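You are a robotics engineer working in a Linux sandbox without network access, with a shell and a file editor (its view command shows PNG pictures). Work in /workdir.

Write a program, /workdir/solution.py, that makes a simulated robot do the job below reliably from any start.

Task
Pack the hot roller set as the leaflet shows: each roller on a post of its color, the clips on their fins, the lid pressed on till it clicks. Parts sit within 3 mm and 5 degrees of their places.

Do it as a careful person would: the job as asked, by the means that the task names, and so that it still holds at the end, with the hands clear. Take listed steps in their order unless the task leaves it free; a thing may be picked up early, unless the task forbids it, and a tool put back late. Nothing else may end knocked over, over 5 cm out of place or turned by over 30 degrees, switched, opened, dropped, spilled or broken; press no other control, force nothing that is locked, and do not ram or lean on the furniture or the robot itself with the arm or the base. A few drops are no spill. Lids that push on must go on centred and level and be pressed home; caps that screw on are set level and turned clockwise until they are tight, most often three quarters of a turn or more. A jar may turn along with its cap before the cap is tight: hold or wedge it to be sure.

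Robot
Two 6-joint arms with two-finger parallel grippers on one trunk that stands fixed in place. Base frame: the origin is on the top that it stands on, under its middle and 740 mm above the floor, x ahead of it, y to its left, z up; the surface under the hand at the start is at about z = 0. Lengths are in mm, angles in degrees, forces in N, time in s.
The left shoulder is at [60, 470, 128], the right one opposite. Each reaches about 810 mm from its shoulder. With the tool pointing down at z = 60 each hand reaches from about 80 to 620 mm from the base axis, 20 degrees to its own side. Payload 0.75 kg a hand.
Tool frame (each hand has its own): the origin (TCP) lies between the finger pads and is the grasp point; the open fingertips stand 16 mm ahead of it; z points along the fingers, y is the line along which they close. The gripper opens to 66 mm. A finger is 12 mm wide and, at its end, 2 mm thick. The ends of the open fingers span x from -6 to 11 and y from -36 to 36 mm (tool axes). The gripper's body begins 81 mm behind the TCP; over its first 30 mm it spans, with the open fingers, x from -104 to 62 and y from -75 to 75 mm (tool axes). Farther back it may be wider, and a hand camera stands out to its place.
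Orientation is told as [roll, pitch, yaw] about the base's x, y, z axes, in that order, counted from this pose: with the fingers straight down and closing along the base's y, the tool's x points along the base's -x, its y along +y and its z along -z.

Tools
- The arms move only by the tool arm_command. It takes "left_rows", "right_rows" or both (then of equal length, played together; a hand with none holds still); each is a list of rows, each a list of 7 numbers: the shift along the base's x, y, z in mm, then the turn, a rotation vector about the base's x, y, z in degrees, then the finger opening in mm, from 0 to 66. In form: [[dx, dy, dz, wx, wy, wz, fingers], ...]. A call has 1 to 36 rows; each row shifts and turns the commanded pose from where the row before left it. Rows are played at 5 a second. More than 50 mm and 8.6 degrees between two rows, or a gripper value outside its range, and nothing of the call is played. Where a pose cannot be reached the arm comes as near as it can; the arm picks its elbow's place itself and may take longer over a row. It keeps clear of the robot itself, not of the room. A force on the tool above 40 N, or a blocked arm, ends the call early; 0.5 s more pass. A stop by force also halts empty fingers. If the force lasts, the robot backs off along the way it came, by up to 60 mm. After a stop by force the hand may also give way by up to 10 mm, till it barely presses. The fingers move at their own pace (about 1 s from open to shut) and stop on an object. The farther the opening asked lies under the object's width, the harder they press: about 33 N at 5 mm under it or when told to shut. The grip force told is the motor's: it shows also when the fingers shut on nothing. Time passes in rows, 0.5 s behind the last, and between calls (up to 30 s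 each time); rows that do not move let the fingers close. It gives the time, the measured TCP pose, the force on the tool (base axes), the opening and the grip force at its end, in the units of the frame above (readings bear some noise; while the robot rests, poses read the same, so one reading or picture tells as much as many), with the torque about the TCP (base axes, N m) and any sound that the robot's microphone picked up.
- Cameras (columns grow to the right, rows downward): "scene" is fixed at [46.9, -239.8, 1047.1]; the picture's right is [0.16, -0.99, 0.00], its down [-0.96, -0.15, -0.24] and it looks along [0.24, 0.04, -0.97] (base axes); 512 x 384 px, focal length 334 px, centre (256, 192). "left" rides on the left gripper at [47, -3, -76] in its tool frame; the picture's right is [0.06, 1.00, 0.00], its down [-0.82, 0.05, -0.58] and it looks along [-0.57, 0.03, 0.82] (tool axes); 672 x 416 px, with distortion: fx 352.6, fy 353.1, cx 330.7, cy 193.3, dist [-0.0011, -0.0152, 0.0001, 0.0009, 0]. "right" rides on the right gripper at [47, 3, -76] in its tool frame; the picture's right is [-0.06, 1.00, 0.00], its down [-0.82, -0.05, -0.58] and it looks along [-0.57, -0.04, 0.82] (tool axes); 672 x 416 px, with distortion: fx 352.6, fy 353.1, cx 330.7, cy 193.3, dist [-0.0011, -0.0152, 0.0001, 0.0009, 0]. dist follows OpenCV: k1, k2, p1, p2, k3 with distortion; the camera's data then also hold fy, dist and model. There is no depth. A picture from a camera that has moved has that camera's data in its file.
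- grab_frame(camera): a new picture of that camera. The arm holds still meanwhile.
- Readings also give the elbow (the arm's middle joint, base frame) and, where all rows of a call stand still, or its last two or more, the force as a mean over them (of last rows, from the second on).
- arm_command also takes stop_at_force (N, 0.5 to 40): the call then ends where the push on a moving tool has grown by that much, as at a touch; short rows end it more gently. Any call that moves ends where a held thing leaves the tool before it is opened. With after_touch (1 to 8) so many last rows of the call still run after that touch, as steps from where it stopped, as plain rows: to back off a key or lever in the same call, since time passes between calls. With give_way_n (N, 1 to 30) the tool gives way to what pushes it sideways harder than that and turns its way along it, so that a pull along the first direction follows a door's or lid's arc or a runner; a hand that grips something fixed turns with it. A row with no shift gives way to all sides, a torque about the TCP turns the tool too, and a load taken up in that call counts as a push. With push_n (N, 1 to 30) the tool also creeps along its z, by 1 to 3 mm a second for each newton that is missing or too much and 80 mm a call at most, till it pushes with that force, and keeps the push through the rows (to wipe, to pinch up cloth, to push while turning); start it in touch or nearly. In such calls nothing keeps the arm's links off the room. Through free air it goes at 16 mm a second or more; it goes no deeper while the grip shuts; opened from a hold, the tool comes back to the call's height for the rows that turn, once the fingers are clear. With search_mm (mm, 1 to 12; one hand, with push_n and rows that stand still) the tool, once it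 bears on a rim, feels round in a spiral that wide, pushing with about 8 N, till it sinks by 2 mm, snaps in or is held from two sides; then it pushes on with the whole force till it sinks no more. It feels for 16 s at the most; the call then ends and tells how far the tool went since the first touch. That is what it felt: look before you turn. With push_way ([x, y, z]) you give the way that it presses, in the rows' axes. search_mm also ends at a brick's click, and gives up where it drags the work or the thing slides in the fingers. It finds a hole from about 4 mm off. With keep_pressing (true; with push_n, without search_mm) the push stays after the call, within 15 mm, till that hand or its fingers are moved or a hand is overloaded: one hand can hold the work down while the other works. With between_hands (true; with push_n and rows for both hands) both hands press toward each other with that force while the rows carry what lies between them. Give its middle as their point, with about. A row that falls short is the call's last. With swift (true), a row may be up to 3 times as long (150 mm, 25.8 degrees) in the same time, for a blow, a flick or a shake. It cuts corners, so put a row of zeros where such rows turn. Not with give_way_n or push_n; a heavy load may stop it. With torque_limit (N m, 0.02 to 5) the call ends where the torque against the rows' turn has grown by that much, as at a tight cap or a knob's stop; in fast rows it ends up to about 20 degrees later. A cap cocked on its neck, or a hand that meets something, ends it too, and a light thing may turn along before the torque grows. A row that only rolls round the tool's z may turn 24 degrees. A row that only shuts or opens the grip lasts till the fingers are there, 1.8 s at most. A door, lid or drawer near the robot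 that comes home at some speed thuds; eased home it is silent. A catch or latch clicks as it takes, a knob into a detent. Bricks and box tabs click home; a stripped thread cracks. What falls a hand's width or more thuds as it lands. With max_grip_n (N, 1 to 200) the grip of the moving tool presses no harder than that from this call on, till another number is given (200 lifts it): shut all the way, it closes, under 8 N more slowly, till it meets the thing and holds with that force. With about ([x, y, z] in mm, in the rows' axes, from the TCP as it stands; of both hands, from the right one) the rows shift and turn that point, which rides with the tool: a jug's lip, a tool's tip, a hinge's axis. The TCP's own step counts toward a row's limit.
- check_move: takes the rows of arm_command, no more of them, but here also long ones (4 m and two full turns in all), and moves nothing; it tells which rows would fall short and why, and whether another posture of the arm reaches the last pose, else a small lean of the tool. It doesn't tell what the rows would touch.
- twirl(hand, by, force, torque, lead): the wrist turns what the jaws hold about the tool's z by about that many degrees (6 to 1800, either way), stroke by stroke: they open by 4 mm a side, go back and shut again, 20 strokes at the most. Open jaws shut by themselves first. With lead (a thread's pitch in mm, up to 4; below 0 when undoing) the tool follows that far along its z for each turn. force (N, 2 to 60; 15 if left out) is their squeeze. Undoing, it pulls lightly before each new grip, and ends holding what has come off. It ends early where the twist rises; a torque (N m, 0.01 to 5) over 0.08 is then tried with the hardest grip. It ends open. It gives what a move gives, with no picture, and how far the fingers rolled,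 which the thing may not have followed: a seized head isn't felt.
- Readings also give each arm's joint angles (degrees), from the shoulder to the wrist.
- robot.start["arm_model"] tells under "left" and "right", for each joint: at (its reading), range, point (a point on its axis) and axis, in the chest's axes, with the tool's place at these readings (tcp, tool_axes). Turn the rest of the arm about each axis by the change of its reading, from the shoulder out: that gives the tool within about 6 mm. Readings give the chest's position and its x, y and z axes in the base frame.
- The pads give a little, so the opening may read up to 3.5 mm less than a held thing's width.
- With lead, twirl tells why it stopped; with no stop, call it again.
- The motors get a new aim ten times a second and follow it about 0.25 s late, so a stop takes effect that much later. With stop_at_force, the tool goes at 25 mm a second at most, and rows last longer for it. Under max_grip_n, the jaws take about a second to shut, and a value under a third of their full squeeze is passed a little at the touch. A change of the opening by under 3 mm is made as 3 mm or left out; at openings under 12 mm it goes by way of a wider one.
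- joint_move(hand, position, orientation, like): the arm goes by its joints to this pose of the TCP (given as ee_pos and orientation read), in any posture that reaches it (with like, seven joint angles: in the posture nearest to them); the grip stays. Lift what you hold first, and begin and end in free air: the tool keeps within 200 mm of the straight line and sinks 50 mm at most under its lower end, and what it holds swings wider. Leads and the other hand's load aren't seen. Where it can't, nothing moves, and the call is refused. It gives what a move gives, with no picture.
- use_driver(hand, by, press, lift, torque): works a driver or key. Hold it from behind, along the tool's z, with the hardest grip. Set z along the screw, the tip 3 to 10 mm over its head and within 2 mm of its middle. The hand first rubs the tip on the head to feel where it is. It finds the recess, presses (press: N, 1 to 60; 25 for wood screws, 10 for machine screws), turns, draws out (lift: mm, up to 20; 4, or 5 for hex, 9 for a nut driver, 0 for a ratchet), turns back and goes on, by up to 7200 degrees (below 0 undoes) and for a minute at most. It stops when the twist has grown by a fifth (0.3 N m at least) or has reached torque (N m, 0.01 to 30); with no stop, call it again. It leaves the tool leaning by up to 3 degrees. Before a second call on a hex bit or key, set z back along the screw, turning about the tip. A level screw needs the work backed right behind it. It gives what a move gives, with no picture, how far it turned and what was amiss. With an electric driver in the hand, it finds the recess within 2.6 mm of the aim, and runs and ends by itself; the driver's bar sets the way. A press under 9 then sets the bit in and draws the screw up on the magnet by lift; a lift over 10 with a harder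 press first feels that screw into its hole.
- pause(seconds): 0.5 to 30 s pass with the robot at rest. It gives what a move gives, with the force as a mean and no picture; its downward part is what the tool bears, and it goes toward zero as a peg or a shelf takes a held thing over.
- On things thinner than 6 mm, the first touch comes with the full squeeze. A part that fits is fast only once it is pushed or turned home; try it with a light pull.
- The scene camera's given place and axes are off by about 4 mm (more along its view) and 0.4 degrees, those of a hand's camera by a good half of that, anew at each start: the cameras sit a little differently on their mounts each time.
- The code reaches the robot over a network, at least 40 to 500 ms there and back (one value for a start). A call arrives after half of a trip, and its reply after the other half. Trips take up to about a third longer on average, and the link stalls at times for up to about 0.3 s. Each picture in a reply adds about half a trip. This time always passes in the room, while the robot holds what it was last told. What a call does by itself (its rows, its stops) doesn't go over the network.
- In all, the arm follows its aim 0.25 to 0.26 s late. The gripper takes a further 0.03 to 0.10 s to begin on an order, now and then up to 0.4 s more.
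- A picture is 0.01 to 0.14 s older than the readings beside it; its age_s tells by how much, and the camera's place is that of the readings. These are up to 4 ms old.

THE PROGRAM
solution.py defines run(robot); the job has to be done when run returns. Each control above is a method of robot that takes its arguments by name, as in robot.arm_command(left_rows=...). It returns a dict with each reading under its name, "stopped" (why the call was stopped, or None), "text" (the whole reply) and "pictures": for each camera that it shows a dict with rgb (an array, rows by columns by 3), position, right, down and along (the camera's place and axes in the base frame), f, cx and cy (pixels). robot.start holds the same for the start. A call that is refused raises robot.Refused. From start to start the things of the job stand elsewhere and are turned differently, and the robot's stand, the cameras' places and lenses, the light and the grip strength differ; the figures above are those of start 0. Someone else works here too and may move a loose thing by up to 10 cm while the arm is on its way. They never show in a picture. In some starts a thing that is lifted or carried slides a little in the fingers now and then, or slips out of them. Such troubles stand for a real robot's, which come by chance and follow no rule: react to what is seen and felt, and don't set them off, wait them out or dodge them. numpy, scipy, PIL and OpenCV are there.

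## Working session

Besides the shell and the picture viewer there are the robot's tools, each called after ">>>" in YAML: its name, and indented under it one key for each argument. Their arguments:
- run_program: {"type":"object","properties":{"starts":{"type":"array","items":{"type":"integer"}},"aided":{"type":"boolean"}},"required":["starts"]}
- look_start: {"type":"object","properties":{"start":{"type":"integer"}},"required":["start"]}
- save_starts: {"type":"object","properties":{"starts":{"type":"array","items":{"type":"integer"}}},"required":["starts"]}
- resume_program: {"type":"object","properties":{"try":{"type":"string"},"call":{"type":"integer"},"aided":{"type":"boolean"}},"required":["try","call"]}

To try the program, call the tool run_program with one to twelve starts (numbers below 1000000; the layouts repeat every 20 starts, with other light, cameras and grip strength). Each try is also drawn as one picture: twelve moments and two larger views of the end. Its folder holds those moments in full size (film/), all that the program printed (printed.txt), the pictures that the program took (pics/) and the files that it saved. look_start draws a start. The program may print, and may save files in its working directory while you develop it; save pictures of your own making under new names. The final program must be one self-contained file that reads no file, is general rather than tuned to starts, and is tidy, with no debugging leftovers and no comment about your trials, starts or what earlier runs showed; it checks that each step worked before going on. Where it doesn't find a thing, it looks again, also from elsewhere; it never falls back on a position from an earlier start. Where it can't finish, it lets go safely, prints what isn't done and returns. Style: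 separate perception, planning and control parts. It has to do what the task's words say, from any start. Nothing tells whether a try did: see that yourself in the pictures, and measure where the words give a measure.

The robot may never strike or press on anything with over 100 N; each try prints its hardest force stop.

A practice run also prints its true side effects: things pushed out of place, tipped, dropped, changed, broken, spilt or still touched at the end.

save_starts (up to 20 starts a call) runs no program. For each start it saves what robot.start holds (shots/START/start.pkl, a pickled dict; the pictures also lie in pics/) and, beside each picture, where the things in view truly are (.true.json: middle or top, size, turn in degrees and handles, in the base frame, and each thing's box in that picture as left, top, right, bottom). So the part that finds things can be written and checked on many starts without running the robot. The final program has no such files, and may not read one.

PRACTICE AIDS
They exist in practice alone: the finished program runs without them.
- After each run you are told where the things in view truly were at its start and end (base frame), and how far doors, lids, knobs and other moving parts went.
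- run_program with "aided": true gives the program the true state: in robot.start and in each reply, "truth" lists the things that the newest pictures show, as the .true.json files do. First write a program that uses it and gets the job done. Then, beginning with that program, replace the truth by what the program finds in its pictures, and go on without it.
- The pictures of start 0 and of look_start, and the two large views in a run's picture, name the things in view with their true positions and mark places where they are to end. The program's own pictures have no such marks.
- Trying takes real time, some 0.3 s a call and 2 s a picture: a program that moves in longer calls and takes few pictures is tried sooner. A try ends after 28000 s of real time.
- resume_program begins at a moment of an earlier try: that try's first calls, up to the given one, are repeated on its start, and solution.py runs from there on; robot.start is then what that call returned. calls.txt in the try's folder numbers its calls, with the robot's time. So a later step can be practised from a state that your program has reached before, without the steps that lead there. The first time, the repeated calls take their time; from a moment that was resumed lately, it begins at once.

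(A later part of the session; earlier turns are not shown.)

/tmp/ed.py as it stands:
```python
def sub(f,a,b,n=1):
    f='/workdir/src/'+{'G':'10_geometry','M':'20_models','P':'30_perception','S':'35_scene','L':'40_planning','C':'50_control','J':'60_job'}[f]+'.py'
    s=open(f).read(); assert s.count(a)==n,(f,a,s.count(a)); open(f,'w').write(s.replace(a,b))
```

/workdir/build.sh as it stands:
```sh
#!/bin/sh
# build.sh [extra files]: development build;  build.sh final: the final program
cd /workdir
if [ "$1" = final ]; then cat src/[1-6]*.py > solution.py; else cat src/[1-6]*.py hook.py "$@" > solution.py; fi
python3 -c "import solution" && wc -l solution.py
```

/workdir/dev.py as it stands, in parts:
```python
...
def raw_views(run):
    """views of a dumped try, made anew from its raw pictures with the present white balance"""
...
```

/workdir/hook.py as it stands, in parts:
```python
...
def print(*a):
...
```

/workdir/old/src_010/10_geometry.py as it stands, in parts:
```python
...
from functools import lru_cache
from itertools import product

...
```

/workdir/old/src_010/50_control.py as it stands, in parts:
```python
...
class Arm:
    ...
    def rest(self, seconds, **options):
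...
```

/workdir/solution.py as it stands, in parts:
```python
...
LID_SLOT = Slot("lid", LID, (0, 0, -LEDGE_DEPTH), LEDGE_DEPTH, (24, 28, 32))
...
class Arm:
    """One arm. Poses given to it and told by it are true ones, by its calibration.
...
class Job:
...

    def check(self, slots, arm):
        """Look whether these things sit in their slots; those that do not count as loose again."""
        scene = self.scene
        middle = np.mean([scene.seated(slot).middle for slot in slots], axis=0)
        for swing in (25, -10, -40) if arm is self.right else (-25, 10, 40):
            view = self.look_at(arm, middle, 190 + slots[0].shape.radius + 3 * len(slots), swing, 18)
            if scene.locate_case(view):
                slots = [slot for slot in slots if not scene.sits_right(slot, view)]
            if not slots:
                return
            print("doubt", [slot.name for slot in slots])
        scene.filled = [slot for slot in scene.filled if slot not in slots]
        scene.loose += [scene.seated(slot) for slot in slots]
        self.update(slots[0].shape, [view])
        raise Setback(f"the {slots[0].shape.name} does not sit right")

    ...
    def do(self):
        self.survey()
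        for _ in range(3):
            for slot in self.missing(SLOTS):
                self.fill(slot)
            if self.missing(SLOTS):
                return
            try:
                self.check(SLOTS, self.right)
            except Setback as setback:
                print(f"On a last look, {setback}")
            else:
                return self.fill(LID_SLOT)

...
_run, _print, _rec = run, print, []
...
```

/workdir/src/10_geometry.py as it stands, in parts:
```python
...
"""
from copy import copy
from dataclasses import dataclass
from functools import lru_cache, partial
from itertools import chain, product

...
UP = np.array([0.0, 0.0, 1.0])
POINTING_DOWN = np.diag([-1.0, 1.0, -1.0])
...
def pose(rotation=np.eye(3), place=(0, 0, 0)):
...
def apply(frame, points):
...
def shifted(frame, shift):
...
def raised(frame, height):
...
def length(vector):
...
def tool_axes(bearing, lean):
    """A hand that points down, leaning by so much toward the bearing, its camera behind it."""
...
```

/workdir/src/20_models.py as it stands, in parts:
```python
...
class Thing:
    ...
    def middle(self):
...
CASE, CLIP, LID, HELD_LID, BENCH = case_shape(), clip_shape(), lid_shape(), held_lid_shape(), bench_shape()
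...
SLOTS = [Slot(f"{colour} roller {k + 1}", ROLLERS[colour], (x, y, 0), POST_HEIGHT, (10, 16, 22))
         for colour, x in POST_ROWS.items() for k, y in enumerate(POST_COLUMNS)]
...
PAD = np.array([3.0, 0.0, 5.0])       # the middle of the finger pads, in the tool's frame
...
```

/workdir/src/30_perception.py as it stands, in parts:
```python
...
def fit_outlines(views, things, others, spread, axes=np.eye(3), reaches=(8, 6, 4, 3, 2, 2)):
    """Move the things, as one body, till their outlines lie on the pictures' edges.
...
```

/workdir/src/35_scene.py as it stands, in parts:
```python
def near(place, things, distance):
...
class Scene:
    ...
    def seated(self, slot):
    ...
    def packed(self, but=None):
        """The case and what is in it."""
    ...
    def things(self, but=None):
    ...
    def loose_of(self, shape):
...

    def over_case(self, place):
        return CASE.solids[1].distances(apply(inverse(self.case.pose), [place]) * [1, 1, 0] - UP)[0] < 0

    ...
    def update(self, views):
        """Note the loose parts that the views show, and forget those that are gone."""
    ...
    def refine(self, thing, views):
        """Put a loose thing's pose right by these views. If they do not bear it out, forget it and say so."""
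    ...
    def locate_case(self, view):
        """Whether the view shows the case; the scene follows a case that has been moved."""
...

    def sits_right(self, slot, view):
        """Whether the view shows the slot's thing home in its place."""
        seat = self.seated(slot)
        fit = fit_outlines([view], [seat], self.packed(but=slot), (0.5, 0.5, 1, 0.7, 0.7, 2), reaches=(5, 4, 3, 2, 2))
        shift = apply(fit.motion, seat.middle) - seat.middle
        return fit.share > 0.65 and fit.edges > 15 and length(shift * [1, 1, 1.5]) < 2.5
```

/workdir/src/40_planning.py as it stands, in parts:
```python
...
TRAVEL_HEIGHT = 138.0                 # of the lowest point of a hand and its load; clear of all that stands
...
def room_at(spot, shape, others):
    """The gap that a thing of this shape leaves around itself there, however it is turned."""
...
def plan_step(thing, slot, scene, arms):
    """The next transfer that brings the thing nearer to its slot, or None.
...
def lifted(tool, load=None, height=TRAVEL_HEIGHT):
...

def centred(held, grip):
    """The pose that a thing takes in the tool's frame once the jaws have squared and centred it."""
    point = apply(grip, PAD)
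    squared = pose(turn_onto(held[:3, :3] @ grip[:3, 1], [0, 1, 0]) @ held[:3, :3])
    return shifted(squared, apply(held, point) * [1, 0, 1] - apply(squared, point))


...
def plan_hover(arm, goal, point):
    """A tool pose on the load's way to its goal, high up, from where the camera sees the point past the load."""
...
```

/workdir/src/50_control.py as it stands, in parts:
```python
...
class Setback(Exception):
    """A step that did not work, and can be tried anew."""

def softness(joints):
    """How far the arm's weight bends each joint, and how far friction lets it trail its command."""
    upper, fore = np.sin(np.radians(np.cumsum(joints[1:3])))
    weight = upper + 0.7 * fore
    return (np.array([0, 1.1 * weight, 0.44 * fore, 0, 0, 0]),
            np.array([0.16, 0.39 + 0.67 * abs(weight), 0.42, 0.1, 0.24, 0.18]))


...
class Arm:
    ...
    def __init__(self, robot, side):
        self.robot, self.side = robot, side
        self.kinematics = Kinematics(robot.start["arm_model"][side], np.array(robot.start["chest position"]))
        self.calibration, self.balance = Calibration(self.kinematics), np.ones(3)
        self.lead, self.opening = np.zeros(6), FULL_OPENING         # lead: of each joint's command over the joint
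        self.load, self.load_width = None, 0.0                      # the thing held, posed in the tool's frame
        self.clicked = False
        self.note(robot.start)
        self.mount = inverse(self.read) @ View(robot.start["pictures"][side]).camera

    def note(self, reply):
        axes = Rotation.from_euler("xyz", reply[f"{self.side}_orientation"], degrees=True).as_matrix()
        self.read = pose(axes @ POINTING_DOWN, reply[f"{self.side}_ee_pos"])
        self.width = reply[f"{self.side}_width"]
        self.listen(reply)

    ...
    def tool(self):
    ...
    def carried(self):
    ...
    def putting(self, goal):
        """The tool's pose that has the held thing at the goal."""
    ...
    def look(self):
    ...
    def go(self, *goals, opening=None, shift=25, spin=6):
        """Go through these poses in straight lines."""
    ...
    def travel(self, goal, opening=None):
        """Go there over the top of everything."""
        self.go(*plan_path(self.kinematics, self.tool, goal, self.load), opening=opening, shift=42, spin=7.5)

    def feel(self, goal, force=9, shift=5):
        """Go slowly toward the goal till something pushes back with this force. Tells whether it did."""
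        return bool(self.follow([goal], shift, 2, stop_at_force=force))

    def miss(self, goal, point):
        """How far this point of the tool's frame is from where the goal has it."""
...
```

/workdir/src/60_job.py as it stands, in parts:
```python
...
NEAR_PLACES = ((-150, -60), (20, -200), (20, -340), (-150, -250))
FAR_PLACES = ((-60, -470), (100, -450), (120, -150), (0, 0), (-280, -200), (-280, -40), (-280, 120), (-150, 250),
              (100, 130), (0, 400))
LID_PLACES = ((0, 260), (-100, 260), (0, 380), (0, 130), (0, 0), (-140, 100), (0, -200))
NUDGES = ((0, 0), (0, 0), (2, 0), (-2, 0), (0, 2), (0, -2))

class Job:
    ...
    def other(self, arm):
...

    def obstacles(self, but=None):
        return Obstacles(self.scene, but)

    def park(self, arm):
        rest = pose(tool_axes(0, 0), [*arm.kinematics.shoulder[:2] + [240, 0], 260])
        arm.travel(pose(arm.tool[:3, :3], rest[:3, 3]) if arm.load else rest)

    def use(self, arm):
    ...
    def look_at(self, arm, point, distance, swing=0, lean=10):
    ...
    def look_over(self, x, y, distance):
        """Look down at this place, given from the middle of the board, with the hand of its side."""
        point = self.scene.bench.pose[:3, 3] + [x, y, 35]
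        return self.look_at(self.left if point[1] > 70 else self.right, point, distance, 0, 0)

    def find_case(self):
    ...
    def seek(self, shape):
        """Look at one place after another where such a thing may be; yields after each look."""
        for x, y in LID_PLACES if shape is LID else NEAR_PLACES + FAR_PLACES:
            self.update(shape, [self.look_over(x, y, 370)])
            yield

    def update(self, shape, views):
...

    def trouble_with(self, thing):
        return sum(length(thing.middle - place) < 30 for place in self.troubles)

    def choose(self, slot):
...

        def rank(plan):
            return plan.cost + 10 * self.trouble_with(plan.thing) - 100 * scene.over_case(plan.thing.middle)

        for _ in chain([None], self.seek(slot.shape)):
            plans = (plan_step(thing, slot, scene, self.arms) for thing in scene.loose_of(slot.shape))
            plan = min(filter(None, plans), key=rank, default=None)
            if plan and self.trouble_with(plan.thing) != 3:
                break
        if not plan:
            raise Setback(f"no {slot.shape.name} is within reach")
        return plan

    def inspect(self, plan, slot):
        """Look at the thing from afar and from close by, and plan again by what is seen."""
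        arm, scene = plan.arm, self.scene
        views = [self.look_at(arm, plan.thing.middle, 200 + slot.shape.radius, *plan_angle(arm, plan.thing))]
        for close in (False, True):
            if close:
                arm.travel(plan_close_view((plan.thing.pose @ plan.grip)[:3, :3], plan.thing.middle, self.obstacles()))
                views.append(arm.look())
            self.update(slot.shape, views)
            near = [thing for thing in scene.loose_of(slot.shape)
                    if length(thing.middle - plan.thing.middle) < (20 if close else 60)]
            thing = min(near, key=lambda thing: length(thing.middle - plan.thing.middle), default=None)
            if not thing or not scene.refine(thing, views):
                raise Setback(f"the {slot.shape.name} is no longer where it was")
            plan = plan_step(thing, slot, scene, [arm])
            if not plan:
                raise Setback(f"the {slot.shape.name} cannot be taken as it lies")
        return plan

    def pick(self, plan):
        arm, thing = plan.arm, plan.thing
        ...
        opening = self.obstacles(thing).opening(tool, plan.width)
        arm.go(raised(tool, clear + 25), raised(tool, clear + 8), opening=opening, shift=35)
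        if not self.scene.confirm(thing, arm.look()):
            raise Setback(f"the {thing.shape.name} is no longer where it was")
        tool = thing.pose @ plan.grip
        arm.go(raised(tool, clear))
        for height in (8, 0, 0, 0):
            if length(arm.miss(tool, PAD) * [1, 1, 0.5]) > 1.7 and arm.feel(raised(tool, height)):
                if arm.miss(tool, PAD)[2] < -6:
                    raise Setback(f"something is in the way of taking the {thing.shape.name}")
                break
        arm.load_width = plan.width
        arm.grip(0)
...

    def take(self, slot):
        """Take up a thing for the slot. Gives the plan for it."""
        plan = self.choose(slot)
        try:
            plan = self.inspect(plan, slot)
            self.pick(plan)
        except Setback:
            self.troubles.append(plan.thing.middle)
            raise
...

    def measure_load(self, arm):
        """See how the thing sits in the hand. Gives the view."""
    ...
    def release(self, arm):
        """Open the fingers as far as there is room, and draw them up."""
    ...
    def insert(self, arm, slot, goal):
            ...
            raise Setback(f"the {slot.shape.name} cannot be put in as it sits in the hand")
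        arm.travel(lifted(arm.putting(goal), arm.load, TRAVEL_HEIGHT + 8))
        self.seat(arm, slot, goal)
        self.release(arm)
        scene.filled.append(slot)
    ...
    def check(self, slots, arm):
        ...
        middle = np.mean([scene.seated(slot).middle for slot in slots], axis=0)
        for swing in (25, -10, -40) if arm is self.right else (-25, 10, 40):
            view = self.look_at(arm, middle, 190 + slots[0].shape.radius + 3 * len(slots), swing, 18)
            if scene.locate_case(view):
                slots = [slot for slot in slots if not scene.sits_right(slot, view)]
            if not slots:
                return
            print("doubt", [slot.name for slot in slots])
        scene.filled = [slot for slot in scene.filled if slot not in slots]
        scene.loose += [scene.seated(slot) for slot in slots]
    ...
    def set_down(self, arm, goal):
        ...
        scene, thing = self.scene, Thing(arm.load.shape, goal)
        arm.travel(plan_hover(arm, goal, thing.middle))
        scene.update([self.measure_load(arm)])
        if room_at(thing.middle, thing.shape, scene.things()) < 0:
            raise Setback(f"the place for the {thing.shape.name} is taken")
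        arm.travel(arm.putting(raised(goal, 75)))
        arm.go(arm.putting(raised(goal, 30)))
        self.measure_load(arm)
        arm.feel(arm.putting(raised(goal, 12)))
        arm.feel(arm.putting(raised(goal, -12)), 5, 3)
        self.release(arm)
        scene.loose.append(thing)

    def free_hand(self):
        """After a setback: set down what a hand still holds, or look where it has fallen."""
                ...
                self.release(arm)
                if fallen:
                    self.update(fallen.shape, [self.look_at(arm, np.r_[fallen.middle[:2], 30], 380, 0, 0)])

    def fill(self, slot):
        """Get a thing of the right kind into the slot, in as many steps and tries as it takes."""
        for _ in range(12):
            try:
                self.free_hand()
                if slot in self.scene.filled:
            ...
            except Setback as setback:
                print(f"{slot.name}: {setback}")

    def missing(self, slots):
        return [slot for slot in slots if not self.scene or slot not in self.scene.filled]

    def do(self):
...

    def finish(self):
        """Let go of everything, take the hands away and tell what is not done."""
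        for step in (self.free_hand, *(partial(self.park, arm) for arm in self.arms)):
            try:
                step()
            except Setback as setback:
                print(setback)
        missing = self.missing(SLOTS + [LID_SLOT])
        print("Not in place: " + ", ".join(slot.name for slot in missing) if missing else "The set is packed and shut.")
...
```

View /tmp/a.png

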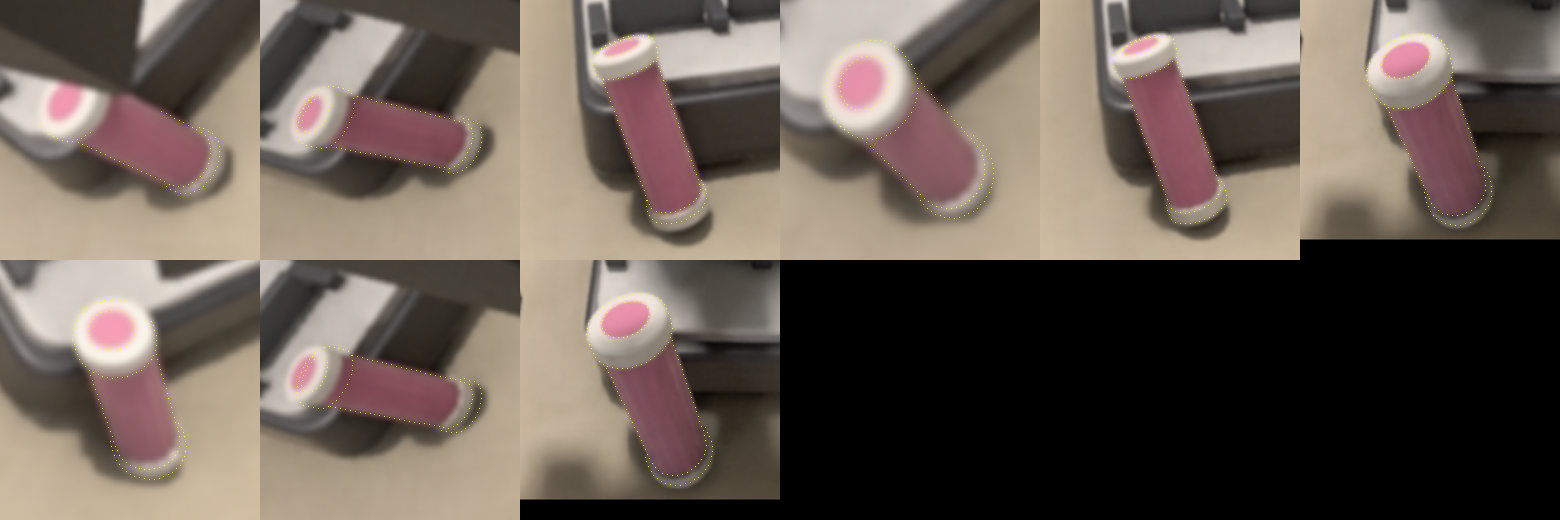

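```bash
cd /workdir && cat > /tmp/e4.py <<'EOF'
exec(open('/tmp/ed.py').read())
sub('C','''def softness(joints):''','''class NotFound(Setback):
    """A search that found nothing to take."""


def softness(joints):''')
sub('C','''        self.width = reply[f"{self.side}_width"]
''','''        self.width, self.elbow = reply[f"{self.side}_width"], reply[f"{self.side}_joint angles"][3]
''')
sub('C','''    def feel(self, goal, force=9, shift=5):''','''    def unbend(self):
        """Bring an arm that is all but stretched to rest by its joints, so that its elbow stays up."""
        if self.elbow < 30 and not self.load:
            with suppress(self.robot.Refused):
                self.note(self.robot.joint_move(hand=self.side, position=self.rest[:3, 3].tolist(),
                                                orientation=[0, 0, 0], like=[0, -20, 0, 105, 0, 95, 0]))

    def feel(self, goal, force=9, shift=5):''')
sub('C','''        self.clicked = False
        self.note''','''        self.rest = pose(POINTING_DOWN, [*self.kinematics.shoulder[:2] + [240, 0], 260])
        self.clicked = False
        self.note''')
sub('C','''        """Go there over the top of everything."""
''','''        """Go there over the top of everything."""
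        self.unbend()
''')
sub('G','from copy import copy\n','from contextlib import suppress\nfrom copy import copy\n')
sub('G','from itertools import chain, product','from itertools import product')
sub('J','''        rest = pose(tool_axes(0, 0), [*arm.kinematics.shoulder[:2] + [240, 0], 260])
        arm.travel(pose(arm.tool[:3, :3], rest[:3, 3]) if arm.load else rest)
''','''        arm.travel(pose(arm.tool[:3, :3], arm.rest[:3, 3]) if arm.load else arm.rest)
''')
sub('J','''        return self.look_at(self.left if point[1] > 70 else self.right, point, distance, 0, 0)
''','''        return self.look_at(self.nearer_arm(point), point, distance, 0, 0)
''')
sub('J','''    def obstacles(self, but=None):''','''    def nearer_arm(self, point):
        return self.left if point[1] > 40 else self.right

    def obstacles(self, but=None):''')
sub('J','''        for x, y in LID_PLACES if shape is LID else NEAR_PLACES + FAR_PLACES:
            self.update(shape, [self.look_over(x, y, 370)])
            yield
''','''        places, studied = list(LID_PLACES if shape is LID else NEAR_PLACES + FAR_PLACES), []
        while places:
            hints = self.scene.hints[shape]
            if hints and len(studied) < 5:
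                place = hints.pop(0)
                if any(length(place - other) < 50 for other in studied):
                    continue
                studied.append(place)
                self.update(shape, [self.look_at(self.nearer_arm(place), place, 180 + 1.5 * shape.radius, *angle)
                                    for angle in STUDY_LOOKS])
            else:
                self.update(shape, [self.look_over(*places.pop(0), 370)])
            yield
''')
sub('J','''        """Look at one place after another where such a thing may be; yields after each look."""''','''        """Look at one place after another where such a thing may be; yields after each.

        Where there is a hint of one, that place is studied first, from three sides.
        """''')
sub('J','''NUDGES =''','''STUDY_LOOKS = ((0, -20), (-60, 10), (60, 10))
NUDGES =''')
sub('J','''        def rank(plan):
            return plan.cost + 10 * self.trouble_with(plan.thing) - 100 * scene.over_case(plan.thing.middle)

        for _ in chain([None], self.seek(slot.shape)):
            plans = (plan_step(thing, slot, scene, self.arms) for thing in scene.loose_of(slot.shape))
            plan = min(filter(None, plans), key=rank, default=None)
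            if plan and self.trouble_with(plan.thing) != 3:
                break
        if not plan:
            raise Setback(f"no {slot.shape.name} is within reach")
        return plan
''','''        def rank(plan):
            return (plan.cost + 3 * (plan.slot is None) + 10 * self.trouble_with(plan.thing)
                    - 100 * scene.over_case(plan.thing.middle))

        def best():
            plans = (plan_step(thing, slot, scene, self.arms) for thing in scene.loose_of(slot.shape))
            return min(filter(None, plans), key=rank, default=None)

        plan = best()
        if not plan or self.trouble_with(plan.thing):
            doubtful = [plan.thing] if plan else scene.loose_of(slot.shape)
            scene.hints[slot.shape][:0] = [thing.middle for thing in doubtful]
            for _ in self.seek(slot.shape):
                plan = best()
                if plan and self.trouble_with(plan.thing) != 3:
                    break
        if not plan:
            raise NotFound(f"no {slot.shape.name} is within reach")
        return plan
''')
sub('J','''            near = [thing for thing in scene.loose_of(slot.shape)
                    if length(thing.middle - plan.thing.middle) < (20 if close else 60)]
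            thing = min(near, key=lambda thing: length(thing.middle - plan.thing.middle), default=None)
            if not thing or not scene.refine(thing, views):
''','''            thing = scene.nearest(plan.thing, 20 if close else 60)
            if not thing or not scene.refine(thing, views):
''')
sub('S','''    def over_case(self, place):''','''    def nearest(self, thing, most):
        """The loose thing like this one that lies nearest to it, within so many mm; or None."""
        alike = [other for other in self.loose_of(thing.shape) if near(thing.middle, [other], most)]
        return min(alike, key=lambda other: length(other.middle - thing.middle), default=None)

    def over_case(self, place):''')
sub('J','''        arm.go(raised(tool, clear + 25), raised(tool, clear + 8), opening=opening, shift=35)
''','''        arm.go(backed(tool, clear + 25), backed(tool, clear + 8), opening=opening, shift=35)
''')
sub('J','''        arm.go(raised(tool, clear))
        for height in (8, 0, 0, 0):
            if length(arm.miss(tool, PAD) * [1, 1, 0.5]) > 1.7 and arm.feel(raised(tool, height)):
                if arm.miss(tool, PAD)[2] < -6:
                    raise Setback(f"something is in the way of taking the {thing.shape.name}")
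                break
''','''        arm.go(backed(tool, clear))
        for height in (8, 0, 0, 0):
            if length(arm.miss(tool, PAD) * [1, 1, 0.5]) > 1.7 and arm.feel(backed(tool, height)):
                break
        if length(arm.miss(tool, PAD)) > 7:
            arm.go(backed(arm.tool, clear))
            raise Setback(f"something is in the way of taking the {thing.shape.name}")
''')
sub('L','''def centred(held, grip):''','''def backed(tool, height):
    """The pose so much higher up, reached without moving the jaws sideways."""
    way = UP - tool[2, 1] * tool[:3, 1]
    return shifted(tool, height * way / way[2])


def centred(held, grip):''')
sub('J','''            plan = self.inspect(plan, slot)
            self.pick(plan)
        except Setback:''','''            plan = self.inspect(plan, slot)
            with self.trying(plan.thing.pose @ plan.grip):
                self.pick(plan)
        except Setback:''')
sub('J','''    def trouble_with(self, thing):''','''    @contextmanager
    def trying(self, tool):
        """If the step in which the tool goes to this pose fails, shun the pose from then on."""
        try:
            yield
        except Setback:
            self.scene.mishaps.append(tool)
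            raise

    def trouble_with(self, thing):''')
sub('G','from contextlib import suppress','from contextlib import contextmanager, suppress')
sub('J','''        arm.travel(lifted(arm.putting(goal), arm.load, TRAVEL_HEIGHT + 8))
        self.seat(arm, slot, goal)
''','''        with self.trying(arm.putting(goal)):
            arm.travel(lifted(arm.putting(goal), arm.load, TRAVEL_HEIGHT + 8))
            self.seat(arm, slot, goal)
''')
sub('J','''        arm.travel(plan_hover(arm, goal, thing.middle))
        scene.update([self.measure_load(arm)])
        if room_at(thing.middle, thing.shape, scene.things()) < 0:
            raise Setback(f"the place for the {thing.shape.name} is taken")
        arm.travel(arm.putting(raised(goal, 75)))
        arm.go(arm.putting(raised(goal, 30)))
        self.measure_load(arm)
        arm.feel(arm.putting(raised(goal, 12)))
        arm.feel(arm.putting(raised(goal, -12)), 5, 3)
''','''        with self.trying(arm.putting(goal)):
            arm.travel(plan_hover(arm, goal, thing.middle))
            scene.update([self.measure_load(arm)])
            if room_at(thing.middle, thing.shape, scene.things()) < 0:
                raise Setback(f"the place for the {thing.shape.name} is taken")
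            arm.travel(arm.putting(raised(goal, 75)))
            arm.go(arm.putting(raised(goal, 30)))
            self.measure_load(arm)
            arm.feel(arm.putting(raised(goal, 12)))
            arm.feel(arm.putting(raised(goal, -12)), 5, 3)
''')
sub('J','''                if fallen:
                    self.update(fallen.shape, [self.look_at(arm, np.r_[fallen.middle[:2], 30], 380, 0, 0)])
''','''                if fallen:
                    self.find_fallen(arm, fallen)
''')
sub('J','''    def free_hand(self):''','''    def find_fallen(self, arm, fallen):
        """Look where a thing that has slipped out of the hand has come to lie."""
        scene, shape = self.scene, fallen.shape
        count = len(scene.loose_of(shape))
        self.update(shape, [self.look_at(arm, np.r_[fallen.middle[:2], 30], 380, 0, 0)])
        if len(scene.loose_of(shape)) <= count:
            any(len(scene.loose_of(shape)) > count for _ in self.seek(shape))

    def free_hand(self):''')
sub('J','''        for _ in range(12):
            try:
                self.free_hand()''','''        searches = 0
        for _ in range(12):
            try:
                self.free_hand()''')
sub('J','''                print(f"{slot.name}: {setback}")
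''','''                print(f"{slot.name}: {setback}")
                searches += isinstance(setback, NotFound)
                if searches == 2:
                    return
''')
sub('J','''        for step in (self.free_hand, *(partial(self.park, arm) for arm in self.arms)):
            try:
                step()
            except Setback as setback:
                print(setback)
''','''        for step in (self.free_hand, *(partial(each, arm) for arm in self.arms for each in (self.let_go, self.park))):
            try:
                step()
            except (Setback, self.left.robot.Refused) as reason:
                print(reason)
''')
sub('J','''    def finish(self):''','''    def let_go(self, arm):
        """Lower what the hand still holds onto whatever lies under it."""
        if arm.holding:
            arm.feel(raised(arm.tool, -arm.carried.lowest - 10), 5)
            self.release(arm)

    def finish(self):''')
# ---- checks
sub('S','''    def sits_right(self, slot, view):
        """Whether the view shows the slot's thing home in its place."""
        seat = self.seated(slot)
        fit = fit_outlines([view], [seat], self.packed(but=slot), (0.5, 0.5, 1, 0.7, 0.7, 2), reaches=(5, 4, 3, 2, 2))
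        shift = apply(fit.motion, seat.middle) - seat.middle
        return fit.share > 0.65 and fit.edges > 15 and length(shift * [1, 1, 1.5]) < 2.5
''','''    def verdict(self, slot, view):
        """1 if the view shows the slot's thing home in its place, -1 if it shows otherwise, 0 if it cannot tell."""
        seat = self.seated(slot)
        home, high = (fit_outlines([view], [Thing(slot.shape, raised(seat.pose, height))], self.packed(but=slot),
                                   (0.5, 0.5, 1, 0.7, 0.7, 1.5), reaches=(5, 4, 3, 2, 2)) for height in (0, 4.5))
        shift, rise = (apply(fit.motion, seat.middle) - seat.middle for fit in (home, high))
        if home.expected < 22:
            return 0
        if length(shift * [1, 1, 1.5]) > 2.5 or home.share < 0.5 or (rise[2] > -2 and high.share > home.share + 0.05):
            return -1
        return int(home.share > (0.8 if slot.shape is CLIP else 0.65))
''')
sub('J','''        for swing in (25, -10, -40) if arm is self.right else (-25, 10, 40):
            view = self.look_at(arm, middle, 190 + slots[0].shape.radius + 3 * len(slots), swing, 18)
            if scene.locate_case(view):
                slots = [slot for slot in slots if not scene.sits_right(slot, view)]
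            if not slots:
                return
            print("doubt", [slot.name for slot in slots])
''','''        votes = dict.fromkeys(slots, 0)
        for swing in (25, -10, -40, 5) if arm is self.right else (-25, 10, 40, -5):
            view = self.look_at(arm, middle, 190 + slots[0].shape.radius + 3 * len(slots), swing, 18)
            if scene.locate_case(view):
                votes = {slot: votes[slot] + scene.verdict(slot, view) for slot in slots}
                slots = [slot for slot in slots if votes[slot] < 1]
            if not slots:
                return
            print("doubt", [(slot.name, votes[slot]) for slot in slots])
''')
EOF
python3 /tmp/e4.py && cat > /tmp/q4.py <<'EOF'
exec(open('/workdir/dev.py').read())
for run in sys.argv[1:]:
    view,scene,V,L=raw_views(run); out=[]; n=0
    for i,l in enumerate(L):
        if l['where'].endswith('sits_right'):
            sc=scene(l['k']); sc.case.pose=[p for nme,p in l['others'] if nme=='case'][0]
            def slot_at(p): return min(SLOTS,key=lambda s:length(sc.seated(s).pose[:3,3]-p[:3,3]))
            slot=slot_at(l['before']); sc.filled=[slot_at(p) for nme,p in l['others'] if nme!='case']+[slot]
            v=sc.verdict(slot,view(l['k'])); n+=1
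            if v<1: out.append(f"| {l['k']} {slot.name} {v} was {l['share']:.2f} {(l['after']-l['before'])[:3,3].round(1)}")
    print(run,n,*out,flush=True)
EOF
R=$(ls /tmp/d_01[24]_*.pkl | sed 's/.*d_//; s/.pkl//'); python3 /tmp/q4.py $(echo $R | cut -d' ' -f1-10) > /tmp/o1 2>&1 & python3 /tmp/q4.py $(echo $R | cut -d' ' -f11-) > /tmp/o2 2>&1; wait; cat /tmp/o1 /tmp/o2 | sed 's/  */ /g; s/ roller//g'
```

```text
012_start121 33
012_start122 33
012_start123 75 | 351 clip 3 0 was 1.00 [-0.7 -0.1 -0.4] | 351 clip 3 0 was 0.89 [-0.9 0.2 -3. ] | 351 clip 3 0 was 0.43 [-0.9 -0.1 -0.5]
012_start124 81 | 380 clip 3 0 was 1.00 [ 0.4 0.2 -0.5] | 380 clip 3 0 was 0.75 [-0. 0.1 -0.9] | 380 clip 3 0 was 0.36 [-0.2 0. -0.5] | 382 pink 2 -1 was 0.84 [ 0.4 -0.4 0.4] | 382 pink 2 -1 was 0.98 [-0.1 -0.3 -1.5] | 382 pink 2 -1 was 0.84 [-0.6 -0.1 -4.1]
012_start125 84 | 345 clip 2 -1 was 0.48 [-0.9 0.7 1.3] | 345 clip 2 -1 was 0.47 [-1.1 0.3 -1.6] | 345 clip 2 -1 was 0.29 [-0.5 -0.6 -3.2] | 371 clip 2 -1 was 0.27 [-0.2 -0.3 1.7] | 371 clip 2 -1 was 0.33 [ 0. 0.1 -0.3] | 371 clip 2 -1 was 0.33 [-0.1 0.4 -3. ] | 371 clip 3 0 was 1.00 [-0. 0. 0.1] | 371 clip 3 0 was 0.95 [-0.2 0.3 -2.6] | 371 clip 3 0 was 0.45 [-0.5 -0.1 -0.2] | 373 clip 2 0 was 0.51 [-0.7 -0.9 0.5] | 373 clip 2 0 was 0.44 [-0.5 -0.3 -1.1] | 373 clip 2 0 was 0.41 [-0.6 0.2 -3.8]
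012_start126 72
012_start127 81 | 454 pink 1 0 was 1.00 [-0.2 -0.2 0.3] | 454 pink 1 0 was 1.00 [-0.4 0.3 -1.6] | 454 pink 1 0 was 1.00 [-0.6 0.8 -3.9] | 454 clip 3 0 was 1.00 [-0.7 -0.2 0.3] | 454 clip 3 0 was 1.00 [-0.8 0.2 -2.7] | 454 clip 3 0 was 0.50 [-0.9 -0.1 -0.9]
012_start128 75
012_start131 75 | 466 clip 3 0 was 1.00 [0.8 0.2 0.5] | 466 clip 3 0 was 0.81 [ 0.4 0.2 -0.2] | 466 clip 3 0 was 0.38 [ 0.2 0.1 -0.4]
014_start121 11
014_start125 8
014_start130 0
014_start132 28 | 317 clip 2 -1 was 0.41 [-0. 0.3 3. ] | 319 clip 2 -1 was 0.63 [-0.3 0.8 2. ] | 321 clip 2 -1 was 0.72 [0.3 0.6 1.5] | 346 clip 2 -1 was 0.56 [-0.2 0.4 3.1] | 348 clip 2 -1 was 0.70 [-0. 1. 1.6]
014_start133 11
014_start134 7
014_start135 8
014_start136 3 | 120 teal 2 0 was 0.80 [ 0. 0.7 -0. ]
014_start137 24
014_start138 24
014_start139 4
014_start140 11
```

```bash
cd /workdir && cat > /tmp/e5.py <<'EOF'
exec(open('/tmp/ed.py').read())
sub('J','''    def check(self, slots, arm):
        """Look whether these things sit in their slots; those that do not count as loose again."""''','''    def check(self, slots, arm, least=1):
        """Look whether these things sit in their slots; those with too few votes for it count as loose again."""''')
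sub('J','''            if not slots:
                return
            print("doubt", [(slot.name, votes[slot]) for slot in slots])
''','''            if not slots:
                break
            print("doubt", [(slot.name, votes[slot]) for slot in slots])
        slots = [slot for slot in slots if votes[slot] < least]
        if not slots:
            return
''')
sub('J','self.check(SLOTS, self.right)','self.check(SLOTS, self.right, 0)')
EOF
python3 /tmp/e5.py; cat > dev_drop.py <<'EOF'


def DEV(robot, chance=0.3, lid=1.0):
    """the job, with things let fall on the way now and then"""
    rng = np.random.default_rng(int(abs(robot.start["right_ee_pos"][0]) * 10))
    armed, done = [False], set()
    send, insert = Arm.send, Job.insert

    def my_insert(job, arm, slot, goal):
        armed[0] = slot.name not in done and rng.random() < (lid if slot is LID_SLOT else chance)
        done.add(slot.name)
        return insert(job, arm, slot, goal)

    def my_send(arm, rows, **options):
        if armed[0] and arm.load and len(rows) <= 30:
            armed[0] = False
            k = max(2, int(len(rows) * min(1, rng.uniform(0.35, 1.2))))
            rest = (rows[k:] + [[0] * 7] * 2)[:2]
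            arm.note(robot.arm_command(**{f"{arm.side}_rows": rows[:k] + [r[:6] + [min(arm.width + 20, 66)] for r in rest] + [[0] * 6 + [min(arm.width + 20, 66)]]}))
            print("DROP", arm.load.shape.name, arm.carried.middle.round())
            return send(arm, [[0] * 7] * 2)
        return send(arm, rows, **options)

    Arm.send, Job.insert = my_send, my_insert
    _run(robot)
EOF
./build.sh dev_drop.py; python3 -m pyflakes solution.py 2>/dev/null | head
```

```text
2069 solution.py
```

>>> run_program:
  starts: [141,142,143,144,145,146,147,148,149,150,152,160]

```text
start 141: the program ran to its end; ended at 1548 s after 708 calls; force stops 0; side effects: none; picture: runs/018_start141/film.png
truly, at the start (base frame, mm): large hot roller middle [460.0, -163.0, 41.0], turned -84.0 degrees; large hot roller middle [372.0, -293.0, 41.0], turned 81.0 degrees; large hot roller middle [315.0, -281.0, 41.0], turned -102.0 degrees; medium hot roller middle [425.0, -324.0, 42.0], turned -142.0 degrees; medium hot roller middle [287.0, -331.0, 42.0], turned 176.0 degrees; medium hot roller middle [492.0, -230.0, 41.0], turned -109.0 degrees; small hot roller middle [411.0, -374.0, 42.0], turned 155.0 degrees; small hot roller middle [218.0, -324.0, 42.0], turned 91.0 degrees; small hot roller middle [383.0, -183.0, 41.0], turned -58.0 degrees; roller clip middle [226.0, 83.0, 28.0], turned -7.0 degrees; roller clip middle [200.0, -184.0, 28.0], turned 113.0 degrees; roller clip middle [495.0, -300.0, 28.0], turned -155.0 degrees; roller case lid middle [375.0, 229.0, 59.0], turned 18.0 degrees; hot roller case middle [358.0, -30.0, 52.0], turned -90.0 degrees; roller board middle [358.0, -30.0, 5.0], turned -90.0 degrees; hot roller leaflet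 middle [643.0, -20.0, 133.0], turned -91.0 degrees
truly, at the end (base frame, mm): large hot roller middle [402.0, 41.0, 83.0], turned -79.0 degrees; large hot roller middle [402.0, -1.0, 83.0], turned 107.0 degrees; large hot roller middle [402.0, -43.0, 83.0], turned -80.0 degrees; medium hot roller middle [352.0, -43.0, 83.0], turned -116.0 degrees; medium hot roller middle [353.0, -1.0, 83.0], turned -153.0 degrees; medium hot roller middle [352.0, 40.0, 83.0], turned -83.0 degrees; small hot roller middle [309.0, 40.0, 83.0], turned -163.0 degrees; small hot roller middle [308.0, -1.0, 83.0], turned 86.0 degrees; small hot roller middle [308.0, -44.0, 83.0], turned 102.0 degrees; roller clip middle [408.0, -98.0, 70.0], turned -90.0 degrees; roller clip middle [329.0, -17.0, 105.0], turned -1.0 degrees; roller case lid middle [375.0, 229.0, 59.0], turned 18.0 degrees; blue guest towel middle [348.0, -552.0, 22.0], its own corners [[424.0, -650.0, 3.0], [329.0, -587.0, 3.0], [216.0, -589.0, 35.0], [402.0, -404.0, 13.0]], 30% lying open; lavender guest soap middle [417.0, 430.0, 19.0], turned -86.0 degrees; bamboo drain grid middle [450.0, 528.0, 19.0], turned -2.0 degrees; lavender guest soap middle [483.0, 430.0, 19.0], turned -93.0 degrees
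#62 teal roller 1 caught 32.5
#86 DROP teal roller [ 300. -137.  181.]
#87 teal roller 2: the teal roller slipped out of the hand
#245 DROP purple roller [ 389. -186.  193.]
#246 purple roller 3: the purple roller slipped out of the hand
#285 DROP pink roller [ 298. -137.  182.]
#286 pink roller 1: the pink roller slipped out of the hand
#352 DROP pink roller [315. -73. 181.]
#353 pink roller 3: the pink roller slipped out of the hand
#453 DROP clip [287. -20. 167.]
#454 clip 2: the clip slipped out of the hand
#555 DROP clip [ 333. -171.  173.]
#556 clip 3: the clip slipped out of the hand
#578 clip 3: the clip is no longer where it was
#595 clip 3: the clip slipped out of the hand
#664 clip 3: no clip is within reach
#706 clip 3: no clip is within reach
#708 Not in place: clip 3, lid
#708 t 1548.2 cpu 441

start 142: the program ran to its end; ended at 2715 s after 945 calls; force stops 0; side effects: none; picture: runs/018_start142/film.png
truly, at the start (base frame, mm): large hot roller middle [374.0, -213.0, 41.0], turned 2.0 degrees; large hot roller middle [422.0, -157.0, 41.0], turned -12.0 degrees; large hot roller middle [318.0, -259.0, 42.0], turned 155.0 degrees; medium hot roller middle [449.0, -272.0, 42.0], turned -166.0 degrees; medium hot roller middle [408.0, -100.0, 41.0], turned -20.0 degrees; medium hot roller middle [476.0, -159.0, 41.0], turned -42.0 degrees; small hot roller middle [374.0, -273.0, 42.0], turned 57.0 degrees; small hot roller middle [502.0, -240.0, 41.0], turned -18.0 degrees; small hot roller middle [313.0, -208.0, 41.0], turned 21.0 degrees; roller clip middle [295.0, -105.0, 28.0], turned -126.0 degrees; roller clip middle [135.0, -123.0, 19.0], turned 174.0 degrees; roller clip middle [253.0, -223.0, 28.0], turned -84.0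 degrees; roller case lid middle [338.0, 348.0, 59.0], turned -94.0 degrees; hot roller case middle [358.0, 70.0, 52.0], turned -90.0 degrees; roller board middle [358.0, 70.0, 5.0], turned -90.0 degrees; hot roller leaflet middle [641.0, 22.0, 133.0], turned -90.0 degrees
truly, at the end (base frame, mm): large hot roller middle [235.0, 60.0, 25.0], turned 85.0 degrees; large hot roller middle [402.0, 141.0, 83.0], turned 14.0 degrees; large hot roller middle [402.0, 98.0, 83.0], turned 129.0 degrees; medium hot roller middle [352.0, 141.0, 83.0], turned -75.0 degrees; medium hot roller middle [352.0, 99.0, 83.0], turned 12.0 degrees; medium hot roller middle [352.0, 56.0, 83.0], turned 131.0 degrees; small hot roller middle [308.0, 56.0, 83.0], turned 82.0 degrees; small hot roller middle [308.0, 98.0, 83.0], turned 11.0 degrees; small hot roller middle [308.0, 141.0, 83.0], turned 74.0 degrees; roller clip middle [360.0, 2.0, 70.0], turned 90.0 degrees; roller clip middle [407.0, 2.0, 70.0], turned 90.0 degrees; roller clip middle [256.0, -31.0, 20.0], turned 116.0 degrees; roller case lid middle [338.0, 348.0, 59.0], turned -94.0 degrees; blue guest towel middle [348.0, -452.0, 22.0], its own corners [[425.0, -549.0, 3.0], [329.0, -486.0, 3.0], [217.0, -489.0, 34.0], [402.0, -304.0, 13.0]], 30% lying open; soap board middle [563.0, 580.0, 4.0], turned -90.0 degrees; china soap dish middle [575.0, 580.0, 18.0], turned -90.0 degrees
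#45 teal roller 1: the teal roller is no longer where it was
#121 DROP teal roller [323.  96. 182.]
#122 teal roller 2: the teal roller slipped out of the hand
#182 teal roller 3: the right arm was not able to get there
#193 teal roller 3: the right arm was not able to get there
#204 teal roller 3: the right arm was not able to get there
#247 teal roller 3: the right arm was not able to get there
#258 teal roller 3: the right arm was not able to get there
#269 teal roller 3: the right arm was not able to get there
#280 teal roller 3: the right arm was not able to get there
#291 teal roller 3: the right arm was not able to get there
#302 teal roller 3: the right arm was not able to get there
#313 teal roller 3: the right arm was not able to get there
#324 teal roller 3: the right arm was not able to get there
#335 teal roller 3: the right arm was not able to get there
#435 DROP purple roller [273. -65. 181.]
#436 purple roller 3: the purple roller slipped out of the hand
#677 clip 2 caught 7.8
#700 DROP clip [266.  12. 169.]
#701 clip 3: the clip slipped out of the hand
#709 clip 3: the clip is no longer where it was
#729 clip 3: the clip is no longer where it was
#749 clip 3: the clip is no longer where it was
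#811 clip 3: the clip is no longer where it was
#831 clip 3: the clip is no longer where it was
#851 clip 3: the clip is no longer where it was
#869 clip 3: the clip is no longer where it was
#889 clip 3: the clip is no longer where it was
#905 clip 3: the clip is no longer where it was
#925 clip 3: the clip is no longer where it was
#943 clip 3: the clip is no longer where it was
#945 Not in place: teal roller 3, clip 3, lid
#945 t 2714.9 cpu 928

start 143: the program ran to its end; ended at 942 s after 510 calls; force stops 0; side effects: none; picture: runs/018_start143/film.png
truly, at the start (base frame, mm): large hot roller middle [322.0, -327.0, 41.0], turned -137.0 degrees; large hot roller middle [396.0, -368.0, 42.0], turned 16.0 degrees; large hot roller middle [411.0, -309.0, 41.0], turned 58.0 degrees; medium hot roller middle [444.0, -237.0, 41.0], turned 0.0 degrees; medium hot roller middle [453.0, -364.0, 42.0], turned 117.0 degrees; medium hot roller middle [513.0, -321.0, 41.0], turned 126.0 degrees; small hot roller middle [497.0, -152.0, 41.0], turned 174.0 degrees; small hot roller middle [309.0, -234.0, 41.0], turned -20.0 degrees; small hot roller middle [331.0, -195.0, 41.0], turned -90.0 degrees; roller clip middle [208.0, -201.0, 28.0], turned 17.0 degrees; roller clip middle [254.0, -223.0, 28.0], turned -7.0 degrees; roller clip middle [384.0, -243.0, 28.0], turned -134.0 degrees; roller case lid middle [363.0, 268.0, 59.0], turned 23.0 degrees; hot roller case middle [358.0, -30.0, 52.0], turned -90.0 degrees; roller board middle [358.0, -30.0, 5.0], turned -90.0 degrees; blue guest towel middle [348.0, -552.0, 22.0], its own corners [[424.0, -650.0, 3.0], [329.0, -587.0, 3.0], [217.0, -589.0, 35.0], [401.0, -404.0, 13.0]], 30% lying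 open
truly, at the end (base frame, mm): large hot roller middle [402.0, 40.0, 83.0], turned -106.0 degrees; large hot roller middle [402.0, -2.0, 83.0], turned 64.0 degrees; large hot roller middle [402.0, -44.0, 83.0], turned 90.0 degrees; medium hot roller middle [352.0, 40.0, 83.0], turned 27.0 degrees; medium hot roller middle [352.0, -2.0, 83.0], turned 169.0 degrees; medium hot roller middle [545.0, -315.0, 19.0], turned 50.0 degrees; small hot roller middle [308.0, -44.0, 83.0], turned 49.0 degrees; small hot roller middle [308.0, -2.0, 83.0], turned -119.0 degrees; small hot roller middle [308.0, 40.0, 83.0], turned -75.0 degrees; roller clip middle [408.0, -98.0, 70.0], turned -90.0 degrees; roller clip middle [358.0, -99.0, 70.0], turned -89.0 degrees; roller clip middle [309.0, -99.0, 70.0], turned -90.0 degrees; roller case lid middle [363.0, 268.0, 59.0], turned 23.0 degrees; blue guest towel middle [348.0, -551.0, 22.0], its own corners [[424.0, -650.0, 3.0], [329.0, -587.0, 3.0], [207.0, -587.0, 21.0], [401.0, -403.0, 12.0]], 31% lying open; lavender guest soap middle [417.0, 430.0, 19.0], turned -86.0 degrees; bamboo drain grid middle [450.0, 528.0, 19.0], turned -2.0 degrees
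#123 DROP purple roller [ 429. -223.  196.]
#124 purple roller 1: the purple roller slipped out of the hand
#241 purple roller 3: no purple roller is within reach
#293 purple roller 3: no purple roller is within reach
#305 DROP pink roller [ 290. -143.  184.]
#306 pink roller 1: the pink roller slipped out of the hand
#510 Not in place: purple roller 3, lid
#510 t 942.3 cpu 212

start 144: the program ran to its end; ended at 2085 s after 906 calls; force stops 0; side effects: none; picture: runs/018_start144/film.png
truly, at the start (base frame, mm): large hot roller middle [510.0, -246.0, 41.0], turned 13.0 degrees; large hot roller middle [392.0, -212.0, 41.0], turned 164.0 degrees; large hot roller middle [304.0, -163.0, 41.0], turned -40.0 degrees; medium hot roller middle [338.0, -278.0, 42.0], turned -15.0 degrees; medium hot roller middle [488.0, -190.0, 41.0], turned -67.0 degrees; medium hot roller middle [284.0, -277.0, 42.0], turned 45.0 degrees; small hot roller middle [419.0, -161.0, 41.0], turned -21.0 degrees; small hot roller middle [460.0, -101.0, 41.0], turned -86.0 degrees; small hot roller middle [343.0, -82.0, 41.0], turned -159.0 degrees; roller clip middle [71.0, -95.0, 19.0], turned 169.0 degrees; roller clip middle [281.0, -89.0, 28.0], turned 19.0 degrees; roller clip middle [305.0, -232.0, 28.0], turned -86.0 degrees; roller case lid middle [325.0, 310.0, 59.0], turned -90.0 degrees; hot roller case middle [358.0, 70.0, 52.0], turned -90.0 degrees; roller board middle [358.0, 70.0, 5.0], turned -90.0 degrees; blue guest towel middle [348.0, -452.0, 22.0], its own corners [[424.0, -550.0, 3.0], [329.0, -487.0, 3.0], [217.0, -489.0, 34.0], [402.0, -304.0, 13.0]], 30% lying open
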